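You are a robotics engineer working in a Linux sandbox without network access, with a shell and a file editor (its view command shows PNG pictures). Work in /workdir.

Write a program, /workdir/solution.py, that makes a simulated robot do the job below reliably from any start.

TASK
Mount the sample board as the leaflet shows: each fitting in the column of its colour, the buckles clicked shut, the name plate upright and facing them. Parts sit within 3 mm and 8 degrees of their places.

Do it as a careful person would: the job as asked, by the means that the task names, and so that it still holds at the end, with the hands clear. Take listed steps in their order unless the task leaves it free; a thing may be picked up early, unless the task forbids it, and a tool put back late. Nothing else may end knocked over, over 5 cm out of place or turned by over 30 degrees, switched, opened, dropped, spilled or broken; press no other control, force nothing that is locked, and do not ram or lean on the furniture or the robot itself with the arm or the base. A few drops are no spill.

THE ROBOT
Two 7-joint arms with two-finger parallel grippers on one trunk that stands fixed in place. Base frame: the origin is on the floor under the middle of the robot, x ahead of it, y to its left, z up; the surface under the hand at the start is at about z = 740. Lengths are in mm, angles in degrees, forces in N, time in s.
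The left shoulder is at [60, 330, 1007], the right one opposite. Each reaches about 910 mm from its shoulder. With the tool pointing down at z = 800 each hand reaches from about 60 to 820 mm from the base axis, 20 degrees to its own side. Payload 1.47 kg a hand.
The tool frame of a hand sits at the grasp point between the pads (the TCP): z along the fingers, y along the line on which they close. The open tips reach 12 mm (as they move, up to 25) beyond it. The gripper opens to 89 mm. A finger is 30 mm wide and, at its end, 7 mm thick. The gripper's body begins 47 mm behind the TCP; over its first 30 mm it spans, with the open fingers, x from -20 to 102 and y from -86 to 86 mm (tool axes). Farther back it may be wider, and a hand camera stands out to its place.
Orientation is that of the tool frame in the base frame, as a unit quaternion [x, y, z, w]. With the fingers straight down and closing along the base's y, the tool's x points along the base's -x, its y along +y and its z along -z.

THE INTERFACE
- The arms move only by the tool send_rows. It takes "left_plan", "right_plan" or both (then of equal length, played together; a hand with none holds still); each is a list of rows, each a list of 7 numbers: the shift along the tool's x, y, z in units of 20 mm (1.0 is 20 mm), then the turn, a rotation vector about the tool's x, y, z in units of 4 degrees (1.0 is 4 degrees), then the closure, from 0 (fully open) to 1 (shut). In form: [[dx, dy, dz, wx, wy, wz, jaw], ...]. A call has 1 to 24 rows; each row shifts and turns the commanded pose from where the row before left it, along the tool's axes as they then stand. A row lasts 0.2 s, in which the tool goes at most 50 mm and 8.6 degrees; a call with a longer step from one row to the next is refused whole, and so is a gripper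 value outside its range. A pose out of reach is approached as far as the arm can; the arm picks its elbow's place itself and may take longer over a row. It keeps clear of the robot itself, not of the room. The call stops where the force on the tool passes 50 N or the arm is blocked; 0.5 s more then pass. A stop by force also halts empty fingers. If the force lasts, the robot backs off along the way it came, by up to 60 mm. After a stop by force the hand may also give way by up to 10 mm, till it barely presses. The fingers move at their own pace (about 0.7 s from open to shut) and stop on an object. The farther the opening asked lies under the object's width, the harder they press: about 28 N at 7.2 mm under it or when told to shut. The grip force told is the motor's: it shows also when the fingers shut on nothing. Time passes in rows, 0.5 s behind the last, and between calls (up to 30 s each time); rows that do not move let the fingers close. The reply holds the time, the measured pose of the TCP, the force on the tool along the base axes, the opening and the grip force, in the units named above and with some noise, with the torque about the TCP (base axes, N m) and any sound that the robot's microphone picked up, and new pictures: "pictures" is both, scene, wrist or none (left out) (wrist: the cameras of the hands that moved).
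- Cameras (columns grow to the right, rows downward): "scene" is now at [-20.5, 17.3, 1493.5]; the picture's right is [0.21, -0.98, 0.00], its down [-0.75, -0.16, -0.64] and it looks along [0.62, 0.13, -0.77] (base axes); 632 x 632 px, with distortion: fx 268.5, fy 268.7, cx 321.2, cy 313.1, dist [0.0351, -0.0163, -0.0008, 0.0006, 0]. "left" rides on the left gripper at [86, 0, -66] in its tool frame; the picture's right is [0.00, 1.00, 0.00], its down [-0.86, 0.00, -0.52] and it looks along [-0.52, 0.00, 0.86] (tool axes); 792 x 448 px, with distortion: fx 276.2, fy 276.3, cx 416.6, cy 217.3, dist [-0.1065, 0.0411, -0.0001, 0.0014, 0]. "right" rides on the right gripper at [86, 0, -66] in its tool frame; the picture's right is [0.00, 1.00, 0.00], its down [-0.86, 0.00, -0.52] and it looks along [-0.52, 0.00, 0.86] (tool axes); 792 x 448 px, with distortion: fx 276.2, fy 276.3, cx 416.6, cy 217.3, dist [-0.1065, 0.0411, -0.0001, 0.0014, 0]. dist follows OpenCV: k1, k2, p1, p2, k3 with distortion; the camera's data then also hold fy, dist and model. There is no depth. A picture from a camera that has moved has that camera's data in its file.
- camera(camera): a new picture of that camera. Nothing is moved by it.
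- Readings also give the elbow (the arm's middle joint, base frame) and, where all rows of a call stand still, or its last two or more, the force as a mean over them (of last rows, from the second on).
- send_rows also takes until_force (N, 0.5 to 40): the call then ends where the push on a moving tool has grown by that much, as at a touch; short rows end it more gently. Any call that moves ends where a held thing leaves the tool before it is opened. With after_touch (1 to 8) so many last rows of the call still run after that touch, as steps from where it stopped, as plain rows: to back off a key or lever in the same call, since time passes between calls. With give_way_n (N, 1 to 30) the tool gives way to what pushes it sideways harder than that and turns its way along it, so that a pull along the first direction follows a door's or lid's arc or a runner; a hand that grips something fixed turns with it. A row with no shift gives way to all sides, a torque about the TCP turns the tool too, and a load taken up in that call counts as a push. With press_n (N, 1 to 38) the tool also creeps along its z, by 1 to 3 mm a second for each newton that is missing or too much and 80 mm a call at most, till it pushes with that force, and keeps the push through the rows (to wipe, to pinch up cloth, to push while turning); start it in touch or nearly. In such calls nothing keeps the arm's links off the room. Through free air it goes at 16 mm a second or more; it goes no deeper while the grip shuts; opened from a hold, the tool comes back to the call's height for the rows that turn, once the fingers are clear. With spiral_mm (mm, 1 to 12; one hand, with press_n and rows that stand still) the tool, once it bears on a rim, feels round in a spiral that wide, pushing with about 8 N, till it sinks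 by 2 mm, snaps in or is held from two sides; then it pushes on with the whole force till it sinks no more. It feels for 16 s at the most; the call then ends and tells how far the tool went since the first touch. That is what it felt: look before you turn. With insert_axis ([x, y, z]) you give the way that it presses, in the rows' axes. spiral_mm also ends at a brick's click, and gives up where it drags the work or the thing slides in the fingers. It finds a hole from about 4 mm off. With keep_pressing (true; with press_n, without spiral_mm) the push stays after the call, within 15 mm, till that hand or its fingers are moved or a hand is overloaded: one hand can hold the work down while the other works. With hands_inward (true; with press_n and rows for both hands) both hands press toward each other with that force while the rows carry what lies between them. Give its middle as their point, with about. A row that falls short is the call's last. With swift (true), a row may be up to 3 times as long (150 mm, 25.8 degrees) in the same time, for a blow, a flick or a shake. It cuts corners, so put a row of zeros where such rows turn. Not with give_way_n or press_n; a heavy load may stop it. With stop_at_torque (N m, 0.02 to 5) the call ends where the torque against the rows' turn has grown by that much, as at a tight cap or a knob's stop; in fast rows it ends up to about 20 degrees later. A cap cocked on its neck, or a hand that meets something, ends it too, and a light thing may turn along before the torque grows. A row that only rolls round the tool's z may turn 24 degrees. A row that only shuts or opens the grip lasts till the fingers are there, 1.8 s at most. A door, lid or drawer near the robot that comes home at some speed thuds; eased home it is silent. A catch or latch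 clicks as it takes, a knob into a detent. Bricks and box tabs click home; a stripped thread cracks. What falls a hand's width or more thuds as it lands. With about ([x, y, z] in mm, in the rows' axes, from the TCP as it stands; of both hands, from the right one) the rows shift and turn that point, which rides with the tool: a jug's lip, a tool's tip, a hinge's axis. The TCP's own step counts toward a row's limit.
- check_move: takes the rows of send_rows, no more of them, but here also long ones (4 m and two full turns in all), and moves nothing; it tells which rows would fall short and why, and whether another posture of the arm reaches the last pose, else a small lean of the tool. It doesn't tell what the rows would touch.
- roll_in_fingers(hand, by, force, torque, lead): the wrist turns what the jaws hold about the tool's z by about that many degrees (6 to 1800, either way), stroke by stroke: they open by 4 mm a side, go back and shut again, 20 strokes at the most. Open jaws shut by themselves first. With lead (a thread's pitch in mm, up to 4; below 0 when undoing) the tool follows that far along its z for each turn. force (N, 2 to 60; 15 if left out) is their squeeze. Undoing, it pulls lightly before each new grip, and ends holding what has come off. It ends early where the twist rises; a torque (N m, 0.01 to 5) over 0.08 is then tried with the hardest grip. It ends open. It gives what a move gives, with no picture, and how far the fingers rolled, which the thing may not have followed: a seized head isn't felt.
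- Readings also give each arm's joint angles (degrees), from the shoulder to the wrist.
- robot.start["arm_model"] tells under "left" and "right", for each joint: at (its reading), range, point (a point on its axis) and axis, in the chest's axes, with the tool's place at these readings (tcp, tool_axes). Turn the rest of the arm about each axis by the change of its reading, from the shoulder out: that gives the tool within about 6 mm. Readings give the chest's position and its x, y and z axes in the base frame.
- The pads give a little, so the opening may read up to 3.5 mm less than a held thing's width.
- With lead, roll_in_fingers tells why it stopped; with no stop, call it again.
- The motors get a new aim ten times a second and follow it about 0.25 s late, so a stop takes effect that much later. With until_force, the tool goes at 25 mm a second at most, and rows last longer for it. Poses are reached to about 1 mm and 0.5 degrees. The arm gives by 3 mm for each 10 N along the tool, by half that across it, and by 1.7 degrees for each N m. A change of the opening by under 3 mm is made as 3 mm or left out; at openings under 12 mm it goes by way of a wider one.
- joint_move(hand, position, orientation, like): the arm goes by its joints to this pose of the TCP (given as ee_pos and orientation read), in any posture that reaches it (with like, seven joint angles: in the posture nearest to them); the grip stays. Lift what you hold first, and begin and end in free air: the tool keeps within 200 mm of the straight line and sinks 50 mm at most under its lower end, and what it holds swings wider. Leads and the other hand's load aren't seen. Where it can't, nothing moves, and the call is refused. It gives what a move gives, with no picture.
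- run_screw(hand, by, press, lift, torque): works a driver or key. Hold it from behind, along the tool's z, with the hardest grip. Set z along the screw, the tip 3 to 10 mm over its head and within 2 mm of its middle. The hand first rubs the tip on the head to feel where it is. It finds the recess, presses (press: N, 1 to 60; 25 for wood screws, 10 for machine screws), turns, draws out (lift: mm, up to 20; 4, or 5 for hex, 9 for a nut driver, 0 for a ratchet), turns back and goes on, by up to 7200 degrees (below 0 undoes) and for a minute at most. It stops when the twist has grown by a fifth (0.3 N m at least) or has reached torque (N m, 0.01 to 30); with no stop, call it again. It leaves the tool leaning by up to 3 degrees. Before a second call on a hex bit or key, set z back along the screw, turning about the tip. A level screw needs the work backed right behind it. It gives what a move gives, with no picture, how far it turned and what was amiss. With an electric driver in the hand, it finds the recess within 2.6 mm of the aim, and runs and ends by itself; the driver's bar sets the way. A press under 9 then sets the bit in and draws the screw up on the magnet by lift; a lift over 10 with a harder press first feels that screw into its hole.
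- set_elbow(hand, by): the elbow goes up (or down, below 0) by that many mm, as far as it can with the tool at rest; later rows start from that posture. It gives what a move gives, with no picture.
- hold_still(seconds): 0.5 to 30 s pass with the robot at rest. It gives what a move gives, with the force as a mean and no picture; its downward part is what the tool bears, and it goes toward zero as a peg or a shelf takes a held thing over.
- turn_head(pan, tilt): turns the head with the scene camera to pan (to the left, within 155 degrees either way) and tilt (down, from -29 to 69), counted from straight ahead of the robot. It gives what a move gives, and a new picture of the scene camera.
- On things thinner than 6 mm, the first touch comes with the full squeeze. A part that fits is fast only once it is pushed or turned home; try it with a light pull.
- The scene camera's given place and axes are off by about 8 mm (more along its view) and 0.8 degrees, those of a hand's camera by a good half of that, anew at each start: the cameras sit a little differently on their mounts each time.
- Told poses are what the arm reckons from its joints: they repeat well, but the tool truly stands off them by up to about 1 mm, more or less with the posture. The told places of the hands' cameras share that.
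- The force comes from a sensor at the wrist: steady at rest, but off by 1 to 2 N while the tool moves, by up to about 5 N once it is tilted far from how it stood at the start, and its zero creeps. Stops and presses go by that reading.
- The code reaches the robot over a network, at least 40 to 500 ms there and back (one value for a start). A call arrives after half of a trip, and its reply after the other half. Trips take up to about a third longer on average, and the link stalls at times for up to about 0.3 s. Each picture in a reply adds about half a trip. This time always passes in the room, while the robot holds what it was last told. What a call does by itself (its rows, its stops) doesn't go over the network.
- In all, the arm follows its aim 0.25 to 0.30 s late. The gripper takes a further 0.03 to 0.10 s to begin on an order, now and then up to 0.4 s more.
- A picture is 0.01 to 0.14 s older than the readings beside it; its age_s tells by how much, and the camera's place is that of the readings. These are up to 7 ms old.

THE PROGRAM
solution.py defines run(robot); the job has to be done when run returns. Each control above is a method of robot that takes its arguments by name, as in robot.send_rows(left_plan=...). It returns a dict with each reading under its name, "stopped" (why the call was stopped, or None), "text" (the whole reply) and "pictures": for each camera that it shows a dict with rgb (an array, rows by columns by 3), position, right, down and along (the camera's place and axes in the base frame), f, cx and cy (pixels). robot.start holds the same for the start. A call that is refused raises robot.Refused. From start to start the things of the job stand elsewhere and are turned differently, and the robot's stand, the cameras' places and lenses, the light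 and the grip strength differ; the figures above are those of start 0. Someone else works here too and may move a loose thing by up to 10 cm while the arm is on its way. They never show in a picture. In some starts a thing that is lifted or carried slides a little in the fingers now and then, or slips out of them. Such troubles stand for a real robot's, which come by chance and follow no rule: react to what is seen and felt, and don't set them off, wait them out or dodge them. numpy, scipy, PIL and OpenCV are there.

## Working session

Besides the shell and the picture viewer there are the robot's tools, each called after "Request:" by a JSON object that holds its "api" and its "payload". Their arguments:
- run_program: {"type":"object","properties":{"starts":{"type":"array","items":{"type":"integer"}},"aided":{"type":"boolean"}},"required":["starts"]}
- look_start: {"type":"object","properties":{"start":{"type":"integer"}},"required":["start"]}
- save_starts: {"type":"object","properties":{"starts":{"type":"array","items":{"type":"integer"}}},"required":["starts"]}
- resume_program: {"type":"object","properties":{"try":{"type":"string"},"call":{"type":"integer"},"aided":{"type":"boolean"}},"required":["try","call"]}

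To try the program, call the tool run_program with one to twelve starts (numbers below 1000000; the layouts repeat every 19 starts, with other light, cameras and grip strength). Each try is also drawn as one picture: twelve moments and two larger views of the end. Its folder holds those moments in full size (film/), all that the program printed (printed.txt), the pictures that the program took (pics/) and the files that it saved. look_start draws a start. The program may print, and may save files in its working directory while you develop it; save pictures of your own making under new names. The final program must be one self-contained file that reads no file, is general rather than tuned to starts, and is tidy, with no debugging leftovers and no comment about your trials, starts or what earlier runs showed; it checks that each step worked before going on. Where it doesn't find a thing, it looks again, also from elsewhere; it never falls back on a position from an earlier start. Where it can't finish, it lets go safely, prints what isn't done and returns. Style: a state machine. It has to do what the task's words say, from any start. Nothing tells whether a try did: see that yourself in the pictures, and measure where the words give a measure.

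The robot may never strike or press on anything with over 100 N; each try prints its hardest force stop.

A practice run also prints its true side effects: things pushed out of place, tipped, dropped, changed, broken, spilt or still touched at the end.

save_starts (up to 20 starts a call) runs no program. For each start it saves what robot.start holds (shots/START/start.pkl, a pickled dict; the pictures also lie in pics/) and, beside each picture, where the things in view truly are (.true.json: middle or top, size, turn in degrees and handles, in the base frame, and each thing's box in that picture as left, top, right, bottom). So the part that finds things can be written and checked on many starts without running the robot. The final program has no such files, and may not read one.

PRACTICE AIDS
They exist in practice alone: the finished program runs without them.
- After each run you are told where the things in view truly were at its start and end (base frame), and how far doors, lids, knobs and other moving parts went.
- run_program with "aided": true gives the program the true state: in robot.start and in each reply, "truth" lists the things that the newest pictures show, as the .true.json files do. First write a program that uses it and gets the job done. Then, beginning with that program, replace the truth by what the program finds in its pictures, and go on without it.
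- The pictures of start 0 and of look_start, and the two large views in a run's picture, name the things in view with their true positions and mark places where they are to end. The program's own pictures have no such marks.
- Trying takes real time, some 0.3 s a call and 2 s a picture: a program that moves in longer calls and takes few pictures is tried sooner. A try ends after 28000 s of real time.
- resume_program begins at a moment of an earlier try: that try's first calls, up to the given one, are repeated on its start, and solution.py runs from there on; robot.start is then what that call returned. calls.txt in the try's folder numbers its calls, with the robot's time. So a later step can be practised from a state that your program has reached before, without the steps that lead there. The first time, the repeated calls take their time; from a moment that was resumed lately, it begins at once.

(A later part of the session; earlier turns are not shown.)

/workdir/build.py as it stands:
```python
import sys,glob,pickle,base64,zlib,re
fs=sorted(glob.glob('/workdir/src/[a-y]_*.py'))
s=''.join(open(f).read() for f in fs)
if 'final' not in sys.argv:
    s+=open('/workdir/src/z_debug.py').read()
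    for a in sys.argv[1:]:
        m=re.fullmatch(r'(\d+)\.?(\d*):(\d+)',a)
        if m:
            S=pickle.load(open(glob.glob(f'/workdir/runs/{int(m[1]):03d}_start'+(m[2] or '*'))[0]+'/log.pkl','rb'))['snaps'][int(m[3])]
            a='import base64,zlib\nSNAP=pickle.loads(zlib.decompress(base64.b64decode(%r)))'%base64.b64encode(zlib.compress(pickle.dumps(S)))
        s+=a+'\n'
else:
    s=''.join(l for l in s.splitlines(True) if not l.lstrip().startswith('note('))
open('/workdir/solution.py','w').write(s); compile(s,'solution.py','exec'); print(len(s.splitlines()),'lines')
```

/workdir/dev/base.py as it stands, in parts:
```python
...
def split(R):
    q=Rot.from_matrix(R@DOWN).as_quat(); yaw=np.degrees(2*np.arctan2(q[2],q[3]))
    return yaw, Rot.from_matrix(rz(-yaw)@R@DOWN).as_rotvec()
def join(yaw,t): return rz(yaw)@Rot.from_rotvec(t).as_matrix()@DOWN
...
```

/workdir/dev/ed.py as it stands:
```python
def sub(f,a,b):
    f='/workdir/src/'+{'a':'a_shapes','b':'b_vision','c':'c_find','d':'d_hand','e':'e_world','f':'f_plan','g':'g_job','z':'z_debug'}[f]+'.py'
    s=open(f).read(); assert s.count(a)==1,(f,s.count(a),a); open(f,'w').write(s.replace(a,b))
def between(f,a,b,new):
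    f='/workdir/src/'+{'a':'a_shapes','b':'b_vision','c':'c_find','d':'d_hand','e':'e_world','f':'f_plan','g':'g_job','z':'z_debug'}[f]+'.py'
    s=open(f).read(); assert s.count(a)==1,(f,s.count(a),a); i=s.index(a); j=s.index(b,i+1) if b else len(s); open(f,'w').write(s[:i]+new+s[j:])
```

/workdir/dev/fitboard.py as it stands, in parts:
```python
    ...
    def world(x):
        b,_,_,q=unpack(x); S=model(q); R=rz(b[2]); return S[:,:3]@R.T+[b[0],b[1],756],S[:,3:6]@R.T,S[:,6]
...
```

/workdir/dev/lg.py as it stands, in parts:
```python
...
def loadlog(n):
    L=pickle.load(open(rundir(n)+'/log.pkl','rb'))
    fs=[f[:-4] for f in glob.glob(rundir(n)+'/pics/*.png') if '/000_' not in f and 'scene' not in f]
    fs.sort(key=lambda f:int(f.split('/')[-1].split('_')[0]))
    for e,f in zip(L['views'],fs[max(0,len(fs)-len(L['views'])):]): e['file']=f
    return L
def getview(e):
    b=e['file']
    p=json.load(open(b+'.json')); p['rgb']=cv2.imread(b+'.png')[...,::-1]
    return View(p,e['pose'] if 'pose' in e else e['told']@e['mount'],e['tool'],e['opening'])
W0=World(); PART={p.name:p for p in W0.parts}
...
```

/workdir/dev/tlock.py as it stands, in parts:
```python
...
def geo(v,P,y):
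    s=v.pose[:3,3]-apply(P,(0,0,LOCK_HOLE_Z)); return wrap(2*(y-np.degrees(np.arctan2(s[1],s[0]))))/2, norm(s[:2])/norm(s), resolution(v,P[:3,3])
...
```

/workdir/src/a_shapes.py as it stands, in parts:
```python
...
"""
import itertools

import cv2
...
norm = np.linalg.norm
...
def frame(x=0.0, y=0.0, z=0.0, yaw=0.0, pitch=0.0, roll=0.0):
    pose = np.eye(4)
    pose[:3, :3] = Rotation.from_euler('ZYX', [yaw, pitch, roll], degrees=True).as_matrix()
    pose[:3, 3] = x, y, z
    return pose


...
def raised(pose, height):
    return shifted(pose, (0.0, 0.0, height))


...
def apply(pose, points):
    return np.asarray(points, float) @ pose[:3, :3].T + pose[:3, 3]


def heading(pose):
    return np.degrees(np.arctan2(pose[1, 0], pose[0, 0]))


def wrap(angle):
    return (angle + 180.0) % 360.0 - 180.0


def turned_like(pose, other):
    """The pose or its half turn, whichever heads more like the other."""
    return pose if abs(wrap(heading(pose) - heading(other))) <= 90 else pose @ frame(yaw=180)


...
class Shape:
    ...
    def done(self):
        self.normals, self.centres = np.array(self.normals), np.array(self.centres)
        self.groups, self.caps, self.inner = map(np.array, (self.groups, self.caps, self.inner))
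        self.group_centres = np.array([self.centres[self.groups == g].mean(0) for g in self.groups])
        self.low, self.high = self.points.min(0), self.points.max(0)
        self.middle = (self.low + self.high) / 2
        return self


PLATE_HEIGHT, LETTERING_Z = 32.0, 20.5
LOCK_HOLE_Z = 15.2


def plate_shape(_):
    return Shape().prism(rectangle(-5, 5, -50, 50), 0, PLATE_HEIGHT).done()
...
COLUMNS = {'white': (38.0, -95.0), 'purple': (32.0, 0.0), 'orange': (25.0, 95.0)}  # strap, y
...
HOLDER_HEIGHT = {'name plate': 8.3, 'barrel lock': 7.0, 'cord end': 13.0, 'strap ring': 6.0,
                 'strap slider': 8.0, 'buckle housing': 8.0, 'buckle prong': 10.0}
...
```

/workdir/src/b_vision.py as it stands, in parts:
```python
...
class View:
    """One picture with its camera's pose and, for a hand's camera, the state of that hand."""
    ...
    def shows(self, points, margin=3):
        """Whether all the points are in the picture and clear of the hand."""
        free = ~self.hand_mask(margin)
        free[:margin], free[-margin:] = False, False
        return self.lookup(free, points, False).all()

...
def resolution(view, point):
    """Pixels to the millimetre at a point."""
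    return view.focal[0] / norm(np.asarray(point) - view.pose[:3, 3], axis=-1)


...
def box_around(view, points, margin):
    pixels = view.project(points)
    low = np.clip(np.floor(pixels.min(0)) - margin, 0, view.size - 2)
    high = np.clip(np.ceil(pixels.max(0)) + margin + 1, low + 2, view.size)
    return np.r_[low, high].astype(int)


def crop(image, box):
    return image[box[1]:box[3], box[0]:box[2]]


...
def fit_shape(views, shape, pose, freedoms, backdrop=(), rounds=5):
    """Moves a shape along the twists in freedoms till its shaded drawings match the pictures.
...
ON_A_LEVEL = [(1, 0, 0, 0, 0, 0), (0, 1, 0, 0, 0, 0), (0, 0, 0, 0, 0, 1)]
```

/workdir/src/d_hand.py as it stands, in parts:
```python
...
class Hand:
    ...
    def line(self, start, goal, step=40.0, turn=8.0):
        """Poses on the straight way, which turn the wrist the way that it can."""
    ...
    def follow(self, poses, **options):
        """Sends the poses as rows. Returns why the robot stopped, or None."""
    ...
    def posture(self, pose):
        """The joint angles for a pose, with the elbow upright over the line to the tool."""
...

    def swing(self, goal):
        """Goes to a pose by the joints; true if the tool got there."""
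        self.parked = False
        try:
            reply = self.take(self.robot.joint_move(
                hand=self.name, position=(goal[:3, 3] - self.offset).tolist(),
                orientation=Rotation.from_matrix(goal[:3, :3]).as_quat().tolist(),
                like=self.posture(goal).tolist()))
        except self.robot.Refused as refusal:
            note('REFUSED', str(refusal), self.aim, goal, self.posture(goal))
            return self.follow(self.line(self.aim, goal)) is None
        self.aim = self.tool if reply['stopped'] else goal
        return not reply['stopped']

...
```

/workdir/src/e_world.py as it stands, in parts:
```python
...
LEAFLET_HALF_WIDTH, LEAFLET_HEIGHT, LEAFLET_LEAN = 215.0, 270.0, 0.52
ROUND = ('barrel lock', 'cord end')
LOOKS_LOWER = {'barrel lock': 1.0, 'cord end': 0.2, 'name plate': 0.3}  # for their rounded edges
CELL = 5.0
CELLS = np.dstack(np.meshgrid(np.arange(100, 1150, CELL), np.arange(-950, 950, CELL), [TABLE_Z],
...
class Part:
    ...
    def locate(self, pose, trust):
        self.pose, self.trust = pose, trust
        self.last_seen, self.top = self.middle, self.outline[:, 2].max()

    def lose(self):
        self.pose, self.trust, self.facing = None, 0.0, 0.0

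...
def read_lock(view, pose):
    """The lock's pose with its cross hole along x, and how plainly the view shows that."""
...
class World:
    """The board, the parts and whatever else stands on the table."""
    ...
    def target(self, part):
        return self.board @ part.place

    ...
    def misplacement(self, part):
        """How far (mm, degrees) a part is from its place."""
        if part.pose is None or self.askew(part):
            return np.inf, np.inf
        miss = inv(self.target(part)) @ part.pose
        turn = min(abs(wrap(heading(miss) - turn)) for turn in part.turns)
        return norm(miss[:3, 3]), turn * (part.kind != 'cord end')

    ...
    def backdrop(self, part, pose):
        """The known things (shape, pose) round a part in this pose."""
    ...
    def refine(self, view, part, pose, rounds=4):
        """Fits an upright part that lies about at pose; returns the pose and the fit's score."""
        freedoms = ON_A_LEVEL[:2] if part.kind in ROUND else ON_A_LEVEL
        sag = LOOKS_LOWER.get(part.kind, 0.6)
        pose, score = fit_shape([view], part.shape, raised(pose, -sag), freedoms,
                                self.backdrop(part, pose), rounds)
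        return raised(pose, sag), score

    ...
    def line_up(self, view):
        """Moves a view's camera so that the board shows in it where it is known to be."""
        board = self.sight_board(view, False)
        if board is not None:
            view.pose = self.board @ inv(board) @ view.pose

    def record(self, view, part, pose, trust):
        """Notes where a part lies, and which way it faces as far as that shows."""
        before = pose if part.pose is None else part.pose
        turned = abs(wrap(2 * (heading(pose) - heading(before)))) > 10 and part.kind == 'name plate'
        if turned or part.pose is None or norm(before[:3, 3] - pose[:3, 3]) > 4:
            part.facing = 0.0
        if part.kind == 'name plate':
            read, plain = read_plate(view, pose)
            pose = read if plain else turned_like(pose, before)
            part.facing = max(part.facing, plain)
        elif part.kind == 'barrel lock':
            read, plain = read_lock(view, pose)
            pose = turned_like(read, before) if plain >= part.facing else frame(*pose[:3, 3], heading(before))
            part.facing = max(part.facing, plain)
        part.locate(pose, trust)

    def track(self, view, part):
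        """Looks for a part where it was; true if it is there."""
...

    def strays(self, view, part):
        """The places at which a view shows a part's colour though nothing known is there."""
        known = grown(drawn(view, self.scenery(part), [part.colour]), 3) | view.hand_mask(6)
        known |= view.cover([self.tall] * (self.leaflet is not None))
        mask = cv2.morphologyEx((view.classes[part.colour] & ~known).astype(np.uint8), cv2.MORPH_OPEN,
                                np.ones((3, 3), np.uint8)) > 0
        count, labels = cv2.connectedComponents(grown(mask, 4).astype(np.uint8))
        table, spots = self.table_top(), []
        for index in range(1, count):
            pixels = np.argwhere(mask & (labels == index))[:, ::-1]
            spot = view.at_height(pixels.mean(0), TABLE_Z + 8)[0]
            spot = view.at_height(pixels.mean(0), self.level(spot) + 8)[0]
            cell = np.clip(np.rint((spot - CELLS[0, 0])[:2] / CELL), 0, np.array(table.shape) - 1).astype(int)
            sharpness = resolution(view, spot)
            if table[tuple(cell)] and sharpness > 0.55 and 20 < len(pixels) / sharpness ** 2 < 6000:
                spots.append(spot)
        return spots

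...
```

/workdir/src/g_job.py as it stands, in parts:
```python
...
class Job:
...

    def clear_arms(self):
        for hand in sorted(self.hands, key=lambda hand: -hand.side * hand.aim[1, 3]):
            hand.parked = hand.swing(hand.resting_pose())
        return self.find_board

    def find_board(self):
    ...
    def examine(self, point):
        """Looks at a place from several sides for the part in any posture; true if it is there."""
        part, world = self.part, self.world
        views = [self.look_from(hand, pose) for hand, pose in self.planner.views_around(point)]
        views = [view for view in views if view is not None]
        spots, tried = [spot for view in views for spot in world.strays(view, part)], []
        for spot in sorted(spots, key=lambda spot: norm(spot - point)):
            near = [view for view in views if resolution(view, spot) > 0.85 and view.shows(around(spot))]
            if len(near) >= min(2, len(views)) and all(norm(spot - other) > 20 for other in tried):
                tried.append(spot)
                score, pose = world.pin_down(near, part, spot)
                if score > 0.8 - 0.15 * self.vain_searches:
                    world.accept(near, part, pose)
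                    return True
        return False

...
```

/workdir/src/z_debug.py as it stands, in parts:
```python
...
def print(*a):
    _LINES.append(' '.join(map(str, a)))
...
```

```bash
cd /workdir && cat dev/locks.py; echo ------; cat dev/tlock.py; ls runs/022_start202 runs/022_start202/pics | head -30; cat runs/022_start202/printed.txt | cut -c1-300
```

```text
exec(open('dev/lg.py').read())
note=lambda *a:None
import os
def start_truth(s):
    T={}
    for c in ('scene','left','right'):
        for t in json.load(open(f'shots/{s}/pics/000_{c}.true.json'))['things']: T[t['name']]=t
    return T
D=[]
for run in sys.argv[1:]:
    L=loadlog(run); T=start_truth(int(run.split('.')[1]))
    for e in L['views']:
        if e['call']<38 or e['call']>200: continue
        v=None
        for c in COLUMNS:
            n=c+' barrel lock'; P,m=e['parts'][n]
            if P is None or n not in T or norm(P[:2,3]-T[n]['centre'][:2])>3: continue
            v=v or getview(e)
            if resolution(v,P[:3,3])<0.7 or not v.shows(apply(P,PART[n].shape.points)): continue
            W0.board=e['board']; P2,sc=W0.refine(v,PART[n],P,4)
            if sc<0.85: continue
            box=box_around(v,apply(P2,PART[n].shape.points),14); v2=View.__new__(View); v2.__dict__.update(v.__dict__); v2.rgb=crop(v.rgb,box).copy(); v2.centre=v.centre-box[:2]; v2.size=box[2:]-box[:2]; v2._classes=None
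            D.append((run,e['call'],e['state'],c,v2.__dict__,P2,T[n]['yaw']+90))
pickle.dump(D,open('dev/locks.pkl','wb')); print(len(D))
------
exec(open('dev/lg.py').read())
def mkv(d): v=View.__new__(View); v.__dict__.update(d); return v
D=[(r,c,s,col,mkv(d),P,y) for r,c,s,col,d,P,y in pickle.load(open('dev/locks.pkl','rb'))]
def geo(v,P,y):
    s=v.pose[:3,3]-apply(P,(0,0,LOCK_HOLE_Z)); return wrap(2*(y-np.degrees(np.arctan2(s[1],s[0]))))/2, norm(s[:2])/norm(s), resolution(v,P[:3,3])
if __name__=='__main__':
    R=[]
    for r,c,s,col,v,P,y in D:
        Q,pl=read_lock(v,P)
        if pl>0.1: R.append((*geo(v,P,y),pl,wrap(2*(heading(Q)-y))/2,col,r,c))
    R.sort()
    for x in R: print(' '.join(f'{a:.2f}' if not isinstance(a,(str,int)) else str(a) for a in x),end=' | ')
runs/022_start202:
calls.txt
film
film.png
log.pkl
log.txt
pics
printed.txt
solution.py

runs/022_start202/pics:
000_left.json
000_left.png
000_right.json
000_right.png
000_scene.json
000_scene.png
014_left.json
014_left.png
016_left.json
016_left.png
019_left.json
019_left.png
022_left.json
022_left.png
024_left.json
024_left.png
037_right.json
037_right.png
039_right.json
unmounted: [] snaps 3
```

```bash
cd /workdir && cat > dev/socket.txt <<'E'
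E
rm dev/socket.txt; cat > dev/seated.py <<'E'
exec(open('dev/lg.py').read())
note=lambda *a:None
D=[]
for run in sys.argv[1:]:
    L=loadlog(run)
    for e in L['views']:
        if e['state'] not in ('verify','inspect'): continue
        v=None
        for c in COLUMNS:
            n=c+' barrel lock'; P,m=e['parts'][n]
            if P is None or not (m or e['part']==n): continue
            if run=='22.202' and c=='orange' and e['call']<250: c2='orange0'
            else: c2=c
            if v is None:
                v=getview(e); W=World(); W.board=e['board']
                for p in W.parts:
                    if e['parts'][p.name][0] is not None: p.locate(e['parts'][p.name][0],1); p.mounted=e['parts'][p.name][1]
                W.line_up(v)
            if resolution(v,P[:3,3])<0.9 or not v.shows(apply(P,PART[n].shape.points)): continue
            box=box_around(v,apply(P,PART[n].shape.points),22); v2=View.__new__(View); v2.__dict__.update(v.__dict__); v2.rgb=crop(v.rgb,box).copy(); v2.centre=v.centre-box[:2]; v2.size=box[2:]-box[:2]; v2._classes=None
            D.append((run,e['call'],e['part']==n,c2,v2.__dict__,W.board,{p.name:p.pose for p in W.parts}))
pickle.dump(D,open('dev/seated.pkl','wb')); print(len(D))
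E
time python dev/seated.py 22.202 22.208 22.209 22.216 22.224 22.226 19.8 19.10 19.13 19.16
```

```text
306
real	0m33.886s
user	0m33.140s
sys	0m0.649s
```

```bash
cd /workdir && cat > dev/tseat.py <<'E'
exec(open('dev/lg.py').read())
import copy,collections
note=lambda *a:None
def mkv(d): v=View.__new__(View); v.__dict__.update(d); return v
D=pickle.load(open('dev/seated.pkl','rb'))
G=collections.defaultdict(list); tiles=[]
for run,call,first,c,d,board,poses in D:
    v=mkv(d); W0.board=board
    for p in W0.parts:
        p.pose=None
        if poses[p.name] is not None: p.locate(poses[p.name],1)
    part=PART[c.rstrip('0')+' barrel lock']; T=W0.target(part); out=[]
    for cut in (0,7):
        S=copy.copy(part.shape); S.points=np.maximum(S.points,(-99,-99,cut))
        P,sc=fit_shape([v],S,raised(T,-1),ON_A_LEVEL[:2],W0.backdrop(part,T),6); P=raised(P,1)
        Q,pl=read_lock(v,P); out+=[sc,norm((P-T)[:3,3]),wrap(2*(heading(Q)-heading(T)))/2,pl]
    G[run,c].append((first,call,*out))
pickle.dump(dict(G),open('/tmp/G.pkl','wb'))
E1=[];E2=[]
for k,g in G.items():
    g=np.array(g,float); ok=g[:,5]>0.55
    if ok.sum()<2: continue
    m=np.median(g[ok,8]); E1+=list(g[ok,4]-np.median(g[ok,4])); E2+=list(g[ok,8]-m)
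    print(k,ok.sum(),'score',g[:,2].min().round(2),g[:,6].min().round(2),'shift',g[:,3].max().round(1),g[:,7].max().round(1),'\n   ',g[ok,4].round(1),'\n   ',g[ok,8].round(1))
print(np.std(E1),np.std(E2),np.abs(E1).max(),np.abs(E2).max())
E
time python dev/tseat.py
```

```text
('22.202', 'white') 7 score 0.79 0.8 shift 1.2 1.2 
    [-6.8 -0.8 -0.8 -0.9 -0.4 -0.1  0.7] 
    [-6.2 -0.9 -0.5 -1.  -0.7 -0.3  0.3]
('22.202', 'purple') 4 score 0.61 0.71 shift 0.8 1.0 
    [-2.2  0.4 -2.4 -2.4] 
    [-2.2  0.7 -2.3 -2.3]
('22.202', 'orange') 3 score 0.7 0.83 shift 0.6 0.7 
    [-0.1 -1.  -1.8] 
    [ 0.  -0.8 -1.6]
('22.208', 'white') 5 score 0.75 0.8 shift 0.9 1.0 
    [ 1.  -3.2 -1.6 -0.4  1. ] 
    [ 0.4 -3.1 -1.5 -0.4  1.1]
('22.208', 'purple') 6 score 0.58 0.7 shift 0.9 1.2 
    [ 1.  -0.5  1.8 -0.1 -1.1  2. ] 
    [ 1.7 -0.9  2.6 -0.1 -1.9  2.2]
('22.208', 'orange') 5 score 0.67 0.79 shift 1.4 1.5 
    [-0.2  2.8  1.9  0.3  2.3] 
    [-0.1  2.5  1.5  0.   2.4]
('22.209', 'white') 7 score 0.75 0.8 shift 1.3 1.3 
    [-5.  -4.1 -3.1 -4.  -5.  -4.4 -1.6] 
    [-5.2 -4.7 -3.6 -3.6 -5.  -4.6 -1.7]
('22.209', 'purple') 8 score 0.52 0.64 shift 0.7 1.2 
    [-2.1 -0.9  1.4 -1.4  0.9 -1.1  0.4  1.5] 
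    [-2.2 -0.9  1.6 -1.6  0.9 -0.4  1.3  1.3]
('22.209', 'orange') 5 score 0.64 0.78 shift 0.8 0.7 
    [-0.9 -2.6 -1.7 -0.8  1.3] 
    [-1.1 -2.6 -1.5 -0.8  1. ]
('22.216', 'white') 6 score 0.84 0.86 shift 0.6 0.6 
    [-3.4 -1.1  2.1 -0.2 -1.1 -1.9] 
    [-3.2 -0.8  2.4 -0.1 -1.8 -2. ]
('22.216', 'purple') 6 score 0.63 0.74 shift 0.9 1.2 
    [2.9 2.5 4.3 2.6 1.9 0.8] 
    [3.3 2.7 4.3 2.9 1.8 0.7]
('22.216', 'orange') 3 score 0.61 0.76 shift 0.8 0.9 
    [-1.6 -1.5 -0.2] 
    [-1.5 -1.5 -0.4]
('22.224', 'white') 7 score 0.76 0.81 shift 0.6 0.5 
    [-0.9  1.8  2.1  1.6 -0.   0.1  2.2] 
    [-1.1  1.3  2.3  1.6 -0.4 -0.2  1.6]
('22.224', 'purple') 7 score 0.63 0.74 shift 0.6 0.6 
    [-0.6 -1.4 -2.2 -0.2 -1.3 -1.  -3.1] 
    [-0.5 -0.8 -2.2 -0.4 -1.9 -1.6 -3.1]
('22.224', 'orange') 5 score 0.65 0.82 shift 0.8 0.9 
    [-1.4 -1.  -2.1 -0.7 -1.1] 
    [-1.2 -0.9 -2.3 -0.9 -1. ]
('22.226', 'white') 6 score 0.74 0.83 shift 0.7 0.6 
    [-5.1 -3.7 -0.6 -4.3 -2.5 -0.9] 
    [-4.9 -3.8 -0.8 -4.4 -2.6 -0.9]
('22.226', 'purple') 6 score 0.61 0.72 shift 1.0 1.2 
    [-2.7 -0.5 -1.2 -1.1 -0.8 -0.4] 
    [-2.5 -0.1 -1.7 -0.9 -1.6  0.1]
('22.226', 'orange') 2 score 0.65 0.81 shift 1.5 1.6 
    [-3.9  2.2] 
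    [-3.8  2.4]
('19.8', 'white') 6 score 0.8 0.85 shift 1.2 0.9 
    [-0.3 -3.2 -0.8  0.5  0.6  1.8] 
    [-0.5 -3.1 -0.8  0.3  0.2  1.6]
('19.8', 'purple') 7 score 0.6 0.71 shift 1.3 1.4 
    [-0.5 -2.7  0.  -1.7 -1.3 -1.7 -3.5] 
    [-0.5 -2.6 -0.  -1.8 -1.3 -2.3 -3.3]
('19.8', 'orange') 4 score 0.66 0.78 shift 1.0 1.1 
    [-1.  -0.9 -0.8 -4.1] 
    [-0.8 -1.1 -1.4 -3.7]
('19.10', 'white') 6 score 0.81 0.85 shift 0.8 0.7 
    [-4.8 -5.7 -3.8 -4.3 -4.1 -3.1] 
    [-4.2 -5.7 -4.  -4.2 -4.2 -2.8]
('19.10', 'purple') 6 score 0.59 0.71 shift 0.8 0.9 
    [-2.2  0.1 -1.  -0.2 -0.4  2.4] 
    [-1.9  1.  -0.5  0.1 -0.8  2.3]
('19.10', 'orange') 4 score 0.69 0.83 shift 1.7 1.7 
    [-4.1 -2.6 -1.5 -0.2] 
    [-4.4 -2.4 -1.2 -0.1]
('19.13', 'white') 6 score 0.79 0.85 shift 0.9 0.8 
    [-3.6 -3.4 -1.5 -2.8 -0.6 -0.3] 
    [-3.1 -3.2 -1.7 -2.9 -1.1 -0.5]
('19.13', 'purple') 5 score 0.63 0.74 shift 1.0 1.2 
    [ 0.2 -0.5 -1.4  2.8  0.3] 
    [ 0.8  0.2 -1.5  2.8  0.5]
('19.13', 'orange') 5 score 0.7 0.83 shift 1.0 1.1 
    [ 0.6 -1.9  1.4 -0.  -1.4] 
    [ 0.6 -1.8  1.5 -0.2 -1.4]
('19.16', 'white') 7 score 0.77 0.83 shift 1.1 1.0 
    [-4.5 -3.4 -3.1 -2.8 -2.9 -1.7 -1.6] 
    [-4.4 -3.3 -3.2 -2.9 -3.  -2.1 -1.7]
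('19.16', 'purple') 5 score 0.59 0.72 shift 0.9 0.9 
    [-0.9  0.2 -0.6  0.7 -2.3] 
    [-0.9  0.8 -0.8  0.3 -2.2]
('19.16', 'orange') 4 score 0.54 0.75 shift 1.9 1.9 
    [-1.2 -1.9 -0.7 -3.9] 
    [-1.  -1.8 -0.7 -3.7]
1.3397565757768066 1.3405279077708936 6.0079957524853285 5.521780284817282
real	0m26.296s
user	0m26.949s
sys	0m0.347s
```

```bash
cd /workdir && cat > /tmp/t.py <<'E'
exec(open('dev/tlock.py').read().split("if __name__")[0])
import collections
G=collections.defaultdict(list)
for r,c,s,col,v,P,y in D:
    Q,pl=read_lock(v,P)
    if pl>0.2: G[r,col].append((wrap(2*(heading(Q)-y))/2,pl,resolution(v,P[:3,3]),geo(v,P,y)[0],s[:3]))
last=[];avg=[]
for k,g in G.items():
    h=None;f=0;l=None
    for e,pl,*_ in g:
        if pl>=f: l=e
        h=e if h is None else h+(e-h)*pl**2/(pl**2+f**2)
        f=max(f,pl)
    last.append(l);avg.append(h)
    print(k,' '.join(f'{e:+.1f}({res:.1f},{a:.0f},{s})' for e,pl,res,a,s in g))
print(np.round(last,1),np.round(avg,1),np.sqrt(np.mean(np.square(last))),np.sqrt(np.mean(np.square(avg))))
E
python /tmp/t.py
```

```text
('19.13', 'white') +0.3(0.9,16,sur) +4.8(1.0,-23,ver) +2.2(1.4,-6,app)
('19.13', 'orange') +0.9(1.1,-3,app) +0.4(1.4,-4,app)
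('19.13', 'purple') -0.4(1.4,-1,app)
('19.10', 'purple') +2.5(0.7,-19,sur) -1.6(0.9,20,fin) -0.9(1.5,1,app)
('19.10', 'white') +1.5(1.3,-7,fin) +3.7(1.5,-1,app)
('19.10', 'orange') +2.5(1.4,-3,app)
('19.8', 'white') -2.5(1.3,36,fin) +0.2(1.5,3,app)
('19.8', 'purple') +0.4(1.5,-3,app)
('19.8', 'orange') +0.2(1.3,-2,fin)
('19.16', 'purple') -1.1(0.9,-14,sur) +0.7(1.5,-2,app)
('19.16', 'orange') +0.3(0.7,28,sea) +0.4(1.0,22,ver) +1.3(1.5,2,app)
('19.16', 'white') +1.2(1.3,-16,fin) +2.8(1.5,1,app)
('22.202', 'orange') +1.5(0.8,15,sur) +1.4(1.4,-5,sea) -0.1(1.5,-5,app)
('22.202', 'purple') -0.1(1.1,-5,app) -3.8(0.7,6,sea) +0.8(1.5,2,app)
('22.202', 'white') +0.4(1.5,-5,app)
('22.208', 'orange') -0.5(0.8,11,sur) -1.9(1.4,-3,app)
('22.208', 'white') -0.5(1.6,-26,car) -0.3(1.4,-26,ver) +0.1(1.0,37,ver) +0.9(1.3,1,app)
('22.208', 'purple') -0.5(0.8,-0,app) -2.1(1.5,19,app)
('22.209', 'white') +1.4(0.9,-25,fin) +0.7(1.2,6,fin) +3.3(1.4,1,app)
('22.209', 'orange') +0.6(0.7,-27,fin) +0.2(1.5,-2,app)
('22.209', 'purple') +0.3(1.5,-2,app)
('22.216', 'orange') +0.4(0.7,37,sur) +2.8(1.4,-14,app)
('22.216', 'white') -1.7(0.8,-6,sur) -1.1(1.2,38,app) +0.5(1.4,3,app)
('22.216', 'purple') +1.3(1.3,2,fin) -0.5(1.4,-0,app)
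('22.224', 'white') -3.2(0.7,9,sur) +1.0(1.4,2,app) -1.1(1.4,-3,app)
('22.224', 'purple') -0.4(0.9,-39,sur) +0.0(1.4,31,app) +1.0(1.4,-1,app)
('22.224', 'orange') +0.9(1.4,0,app)
('22.226', 'orange') +0.2(0.9,13,app) +2.3(1.1,28,fin) +0.1(1.5,-1,app)
('22.226', 'white') +2.1(1.5,3,app)
('22.226', 'purple') +0.2(1.3,5,fin) +0.6(1.5,3,app)
[ 2.2  0.4 -0.4 -0.9  3.7  2.5  0.2  0.4  0.2  0.7  1.3  2.8 -0.1  0.8  0.4 -1.9  0.1 -2.1  3.3  0.2  0.3  2.8  0.5 -0.5 -1.1  1.   0.9  0.1  2.1  0.6] [ 2.8  0.6 -0.4 -0.3  2.6  2.5 -1.2  0.4  0.2  0.   0.8  2.   0.7 -0.6  0.4 -1.4  0.3 -1.3  2.2  0.4  0.3  1.8 -0.4  0.4 -0.9  0.4  0.9  0.7  2.1  0.4] 1.5566137145311192 1.2666167576387137
```

```bash
cd /workdir && python - <<'E'
exec(open('dev/ed.py').read())
# 1 elbow first
sub('g',"""    def clear_arms(self):
        for hand in sorted(self.hands, key=lambda hand: -hand.side * hand.aim[1, 3]):
            hand.parked""","""    def clear_arms(self):
        \"\"\"Takes both arms aside, with the elbows set upright first so that they don't swing wide.\"\"\"
        for hand in sorted(self.hands, key=lambda hand: -hand.side * hand.aim[1, 3]):
            hand.swing(hand.tool)
            hand.parked""")
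# 3 split swings
sub('d',"""    def swing(self, goal):
        \"\"\"Goes to a pose by the joints; true if the tool got there.\"\"\"""","""    def swing(self, goal, splits=2):
        \"\"\"Goes to a pose by the joints, in shorter stretches if need be; true if the tool got there.\"\"\"""")
sub('d',"""            note('REFUSED', str(refusal), self.aim, goal, self.posture(goal))
            return self.follow(self.line(self.aim, goal)) is None
""","""            note('REFUSED', splits, self.aim, goal, self.posture(goal))
            if not splits:
                return self.follow(self.line(self.aim, goal)) is None
            arc = self.arc(self.aim, goal)
            return self.swing(arc[len(arc) // 2], splits - 1) and self.swing(goal, splits - 1)
""")
sub('d',"except self.robot.Refused as refusal:","except self.robot.Refused:")
# 2 locks
sub('a',"import itertools\n","import copy\nimport itertools\n")
sub('a',"""        self.middle = (self.low + self.high) / 2
        return self
""","""        self.middle = (self.low + self.high) / 2
        return self

    def above(self, z):
        \"\"\"What shows of the shape when it stands z deep in a socket.\"\"\"
        shape = copy.copy(self)
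        shape.points = np.maximum(self.points, (-np.inf, -np.inf, z))
        return shape
""")
sub('e',"""        sag = LOOKS_LOWER.get(part.kind, 0.6)
        pose, score = fit_shape([view], part.shape, raised(pose, -sag), freedoms,
                                self.backdrop(part, pose), rounds)
""","""        sag, shape = LOOKS_LOWER.get(part.kind, 0.6), part.shape
        if part.kind in SOCKETED and norm((pose - self.target(part))[:3, 3]) < 4:
            shape = shape.above(HOLDER_HEIGHT[part.kind] + sag)
        pose, score = fit_shape([view], shape, raised(pose, -sag), freedoms, self.backdrop(part, pose), rounds)
""")
sub('e',"ROUND = ('barrel lock', 'cord end')\n","ROUND = ('barrel lock', 'cord end')\nSOCKETED = ('name plate', 'barrel lock')\n")
sub('e',"""            pose = turned_like(read, before) if plain >= part.facing else frame(*pose[:3, 3], heading(before))
""","""            turn = wrap(heading(turned_like(read, before)) - heading(before))
            weight = plain ** 2 / (plain ** 2 + part.facing ** 2 + 1e-9) if abs(turn) < 15 else plain >= part.facing
            pose = frame(*pose[:3, 3], heading(before) + weight * turn)
""")
sub('e',"""    def strays(self, view, part):""","""    def sits(self, views, part):
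        \"\"\"Takes a part to be on its holder if all the views of that place show it so.\"\"\"
        part.locate(self.target(part), 0.0)
        views = [view for view in views if view.shows(part.outline)]
        if len(views) < 2 or not all(self.track(view, part) and self.misplacement(part)[0] < 2 for view in views):
            part.lose()
        return part.pose is not None

    def strays(self, view, part):""")
sub('g',"""        spots, tried = [spot for view""","""        if norm(world.target(part)[:2, 3] - point[:2]) < 30 and world.sits(views, part):
            return True
        spots, tried = [spot for view""")
E
python build.py "22.208:101" "STOP_AT=lambda J: J.state_name=='verify'"
```

```text
2495 lines
```

Request:
{"api": "resume_program", "payload": {"try": "022_start208", "call": 101}}

```text
start 208: the program ran to its end; ended at 258 s after 39 calls; force stops 0; side effects: none; picture: runs/025_start208/film.png
truly, at the start (base frame, mm): orange buckle housing middle [429.0, 459.0, 746.0], turned -89.0 degrees; orange strap slider middle [636.0, 298.0, 744.0], turned -15.0 degrees; orange strap ring middle [560.0, 432.0, 744.0], turned -117.0 degrees; orange barrel lock middle [460.0, -361.0, 755.0], turned 78.0 degrees; orange cord end middle [409.0, -321.0, 749.0], turned -49.0 degrees; purple buckle housing middle [597.0, -136.0, 746.0], turned -94.0 degrees; purple strap slider middle [367.0, 471.0, 744.0], turned -64.0 degrees; purple strap ring middle [643.0, 411.0, 744.0], turned -73.0 degrees; purple barrel lock middle [786.0, -214.0, 755.0], turned -1.0 degrees; purple cord end middle [692.0, -164.0, 749.0], turned 162.0 degrees; white buckle housing middle [502.0, 342.0, 746.0], turned -86.0 degrees; white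 strap slider middle [446.0, -159.0, 744.0], turned -20.0 degrees; white strap ring middle [418.0, 322.0, 744.0], turned 65.0 degrees; white barrel lock middle [719.0, 37.0, 755.0], turned 116.0 degrees; white cord end middle [586.0, 263.0, 749.0], turned 22.0 degrees; name plate middle [663.0, -226.0, 756.0], turned 20.0 degrees
truly, at the end (base frame, mm): orange buckle housing middle [429.0, 459.0, 746.0], turned -89.0 degrees; orange strap slider middle [636.0, 298.0, 744.0], turned -15.0 degrees; orange strap ring middle [560.0, 432.0, 744.0], turned -117.0 degrees; orange cord end middle [409.0, -321.0, 749.0], turned -49.0 degrees; purple buckle housing middle [597.0, -136.0, 746.0], turned -94.0 degrees; purple strap slider middle [367.0, 471.0, 744.0], turned -64.0 degrees; purple strap ring middle [643.0, 411.0, 744.0], turned -73.0 degrees; purple barrel lock middle [630.0, 93.0, 771.0], turned -91.0 degrees; purple cord end middle [692.0, -164.0, 749.0], turned 162.0 degrees; white buckle housing middle [502.0, 342.0, 746.0], turned -86.0 degrees; white strap slider middle [446.0, -159.0, 744.0], turned -20.0 degrees; white strap ring middle [418.0, 322.0, 744.0], turned 65.0 degrees; white barrel lock middle [631.0, -3.0, 771.0], turned -90.0 degrees; white cord end middle [586.0, 263.0, 749.0], turned 22.0 degrees; name plate middle [658.0, 71.0, 773.0], turned -90.0 degrees; purple buckle prong middle [527.0, -170.0, 746.0], turned -81.0 degrees
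unmounted: ['orange barrel lock', 'white cord end', 'purple cord end', 'orange cord end', 'white strap ring', 'purple strap ring', 'orange strap ring', 'white strap slider', 'purple strap slider', 'orange strap slider', 'white buckle housing', 'purple buckle housing', 'orange buckle housing', 'white buckle prong', 'purple buckle prong', 'orange buckle prong'] snaps 0
```

```bash
cd /workdir && cat runs/025_start208/log.txt | cut -c1-300
```

```text
    track purple barrel lock [-0.19  0.22  0.    0.    0.    0.  ] 0.888 0.854
[101-105] t=201 cpu=1.3 approach purple barrel lock right J=[7, 66, -1, 36, 10, 74, 113]
    plan RELAY [535.  25. 756.] cost 23.794 gripyaw 345 pitch -10 open 28.0 facing 0.6 [ 785.94 -213.8   740.      0.      0.     86.19]
    grasped 15.9 16 [-0.01  0.   -0.   -0.   -0.    0.  ] [-0.33 -0.58  0.57 -0.16 -0.13  0.1 ] [-0.4 -0.3  0.6]
[105-108] t=208 cpu=0.0 grasp purple barrel lock right J=[7, 69, -1, 42, 11, 65, 111]
    REFUSED 2 [ 786.12 -213.28  845.    -99.91  139.58    8.74] [534.93  25.14 845.    21.66 168.81  -2.14] [  39.16   27.38    0.    102.62  -11.49   44.83 -118.42]
    REFUSED 1 [ 786.12 -213.28  845.    -99.91  139.58    8.74] [695.16 -67.35 849.55 175.14  40.42   7.4 ] [22.79 46.93 -0.   68.87 -1.05 59.57 -2.7 ]
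    STOP 114 joint_move stopped (right hand): the held thing left the tool; the commanded pose is now the measured one
[108-114] t=216 cpu=0.1 carry purple barrel lock right J=[36, 34, 0, 90, -8, 55, -96]
The purple barrel lock slipped out of the fingers.
[114-114] t=216 cpu=0.0 dropped purple barrel lock right J=[36, 34, 0, 90, -8, 55, -96]
    pinned purple barrel lock [581.23   7.94 764.  ] 0.837 434.741 [586.57   7.62 754.64  -1.25  -1.    -5.63]
[114-121] t=227 cpu=3.5 search purple barrel lock right J=[32, 40, 0, 79, 0, 62, 32]
    track purple barrel lock [-0.21  0.33  0.    0.    0.    0.  ] 0.897 0.96
[121-123] t=234 cpu=0.5 find_front purple barrel lock right J=[34, 34, 2, 87, -2, 58, -104]
    track purple barrel lock [ 0.13 -0.12  0.    0.    0.    0.  ] 0.895 0.967
[123-126] t=238 cpu=0.3 approach purple barrel lock right J=[32, 37, 1, 85, -1, 58, -102]
    plan mounts cost 0.208 gripyaw 0 pitch 0 open 28.0 facing 0.6 [586.24   8.16 756.     0.     0.   -45.1 ]
    grasped 15.9 16 [ 0.28  0.28  0.   -0.   -0.    0.  ] [ 0.65 -0.22 -0.01  0.06 -0.15  0.08] [ 0.2 -0.2  1. ]
[126-129] t=244 cpu=0.0 grasp purple barrel lock right J=[32, 42, 2, 87, -1, 51, -102]
    board [ 0.12  0.19  0.1  -0.01  0.03 -0.19] 0.763
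[129-134] t=250 cpu=0.1 carry purple barrel lock right J=[36, 63, 2, 47, -2, 70, -143]
    seated (0, 0) [ 0.17 -0.02 -0.15 -0.03 -0.08 -0.03] [ 0.  -0.5  2.5] 15.9
[134-138] t=256 cpu=0.0 seat purple barrel lock right J=[35, 62, 3, 46, -2, 71, -143]
    board [ 0.07  0.1   0.11 -0.02 -0.06 -0.2 ] 0.836
    track purple barrel lock [0.21 0.38 0.   0.   0.   0.  ] 0.811 0.888
    confirm purple barrel lock (np.float64(0.4362390594786566), np.float64(1.313527133322708)) 0.6
[138-140] t=258 cpu=0.2 verify purple barrel lock right J=[35, 62, 3, 44, -2, 74, -143]
```

```bash
cd /workdir && python build.py
```

```text
2492 lines
```

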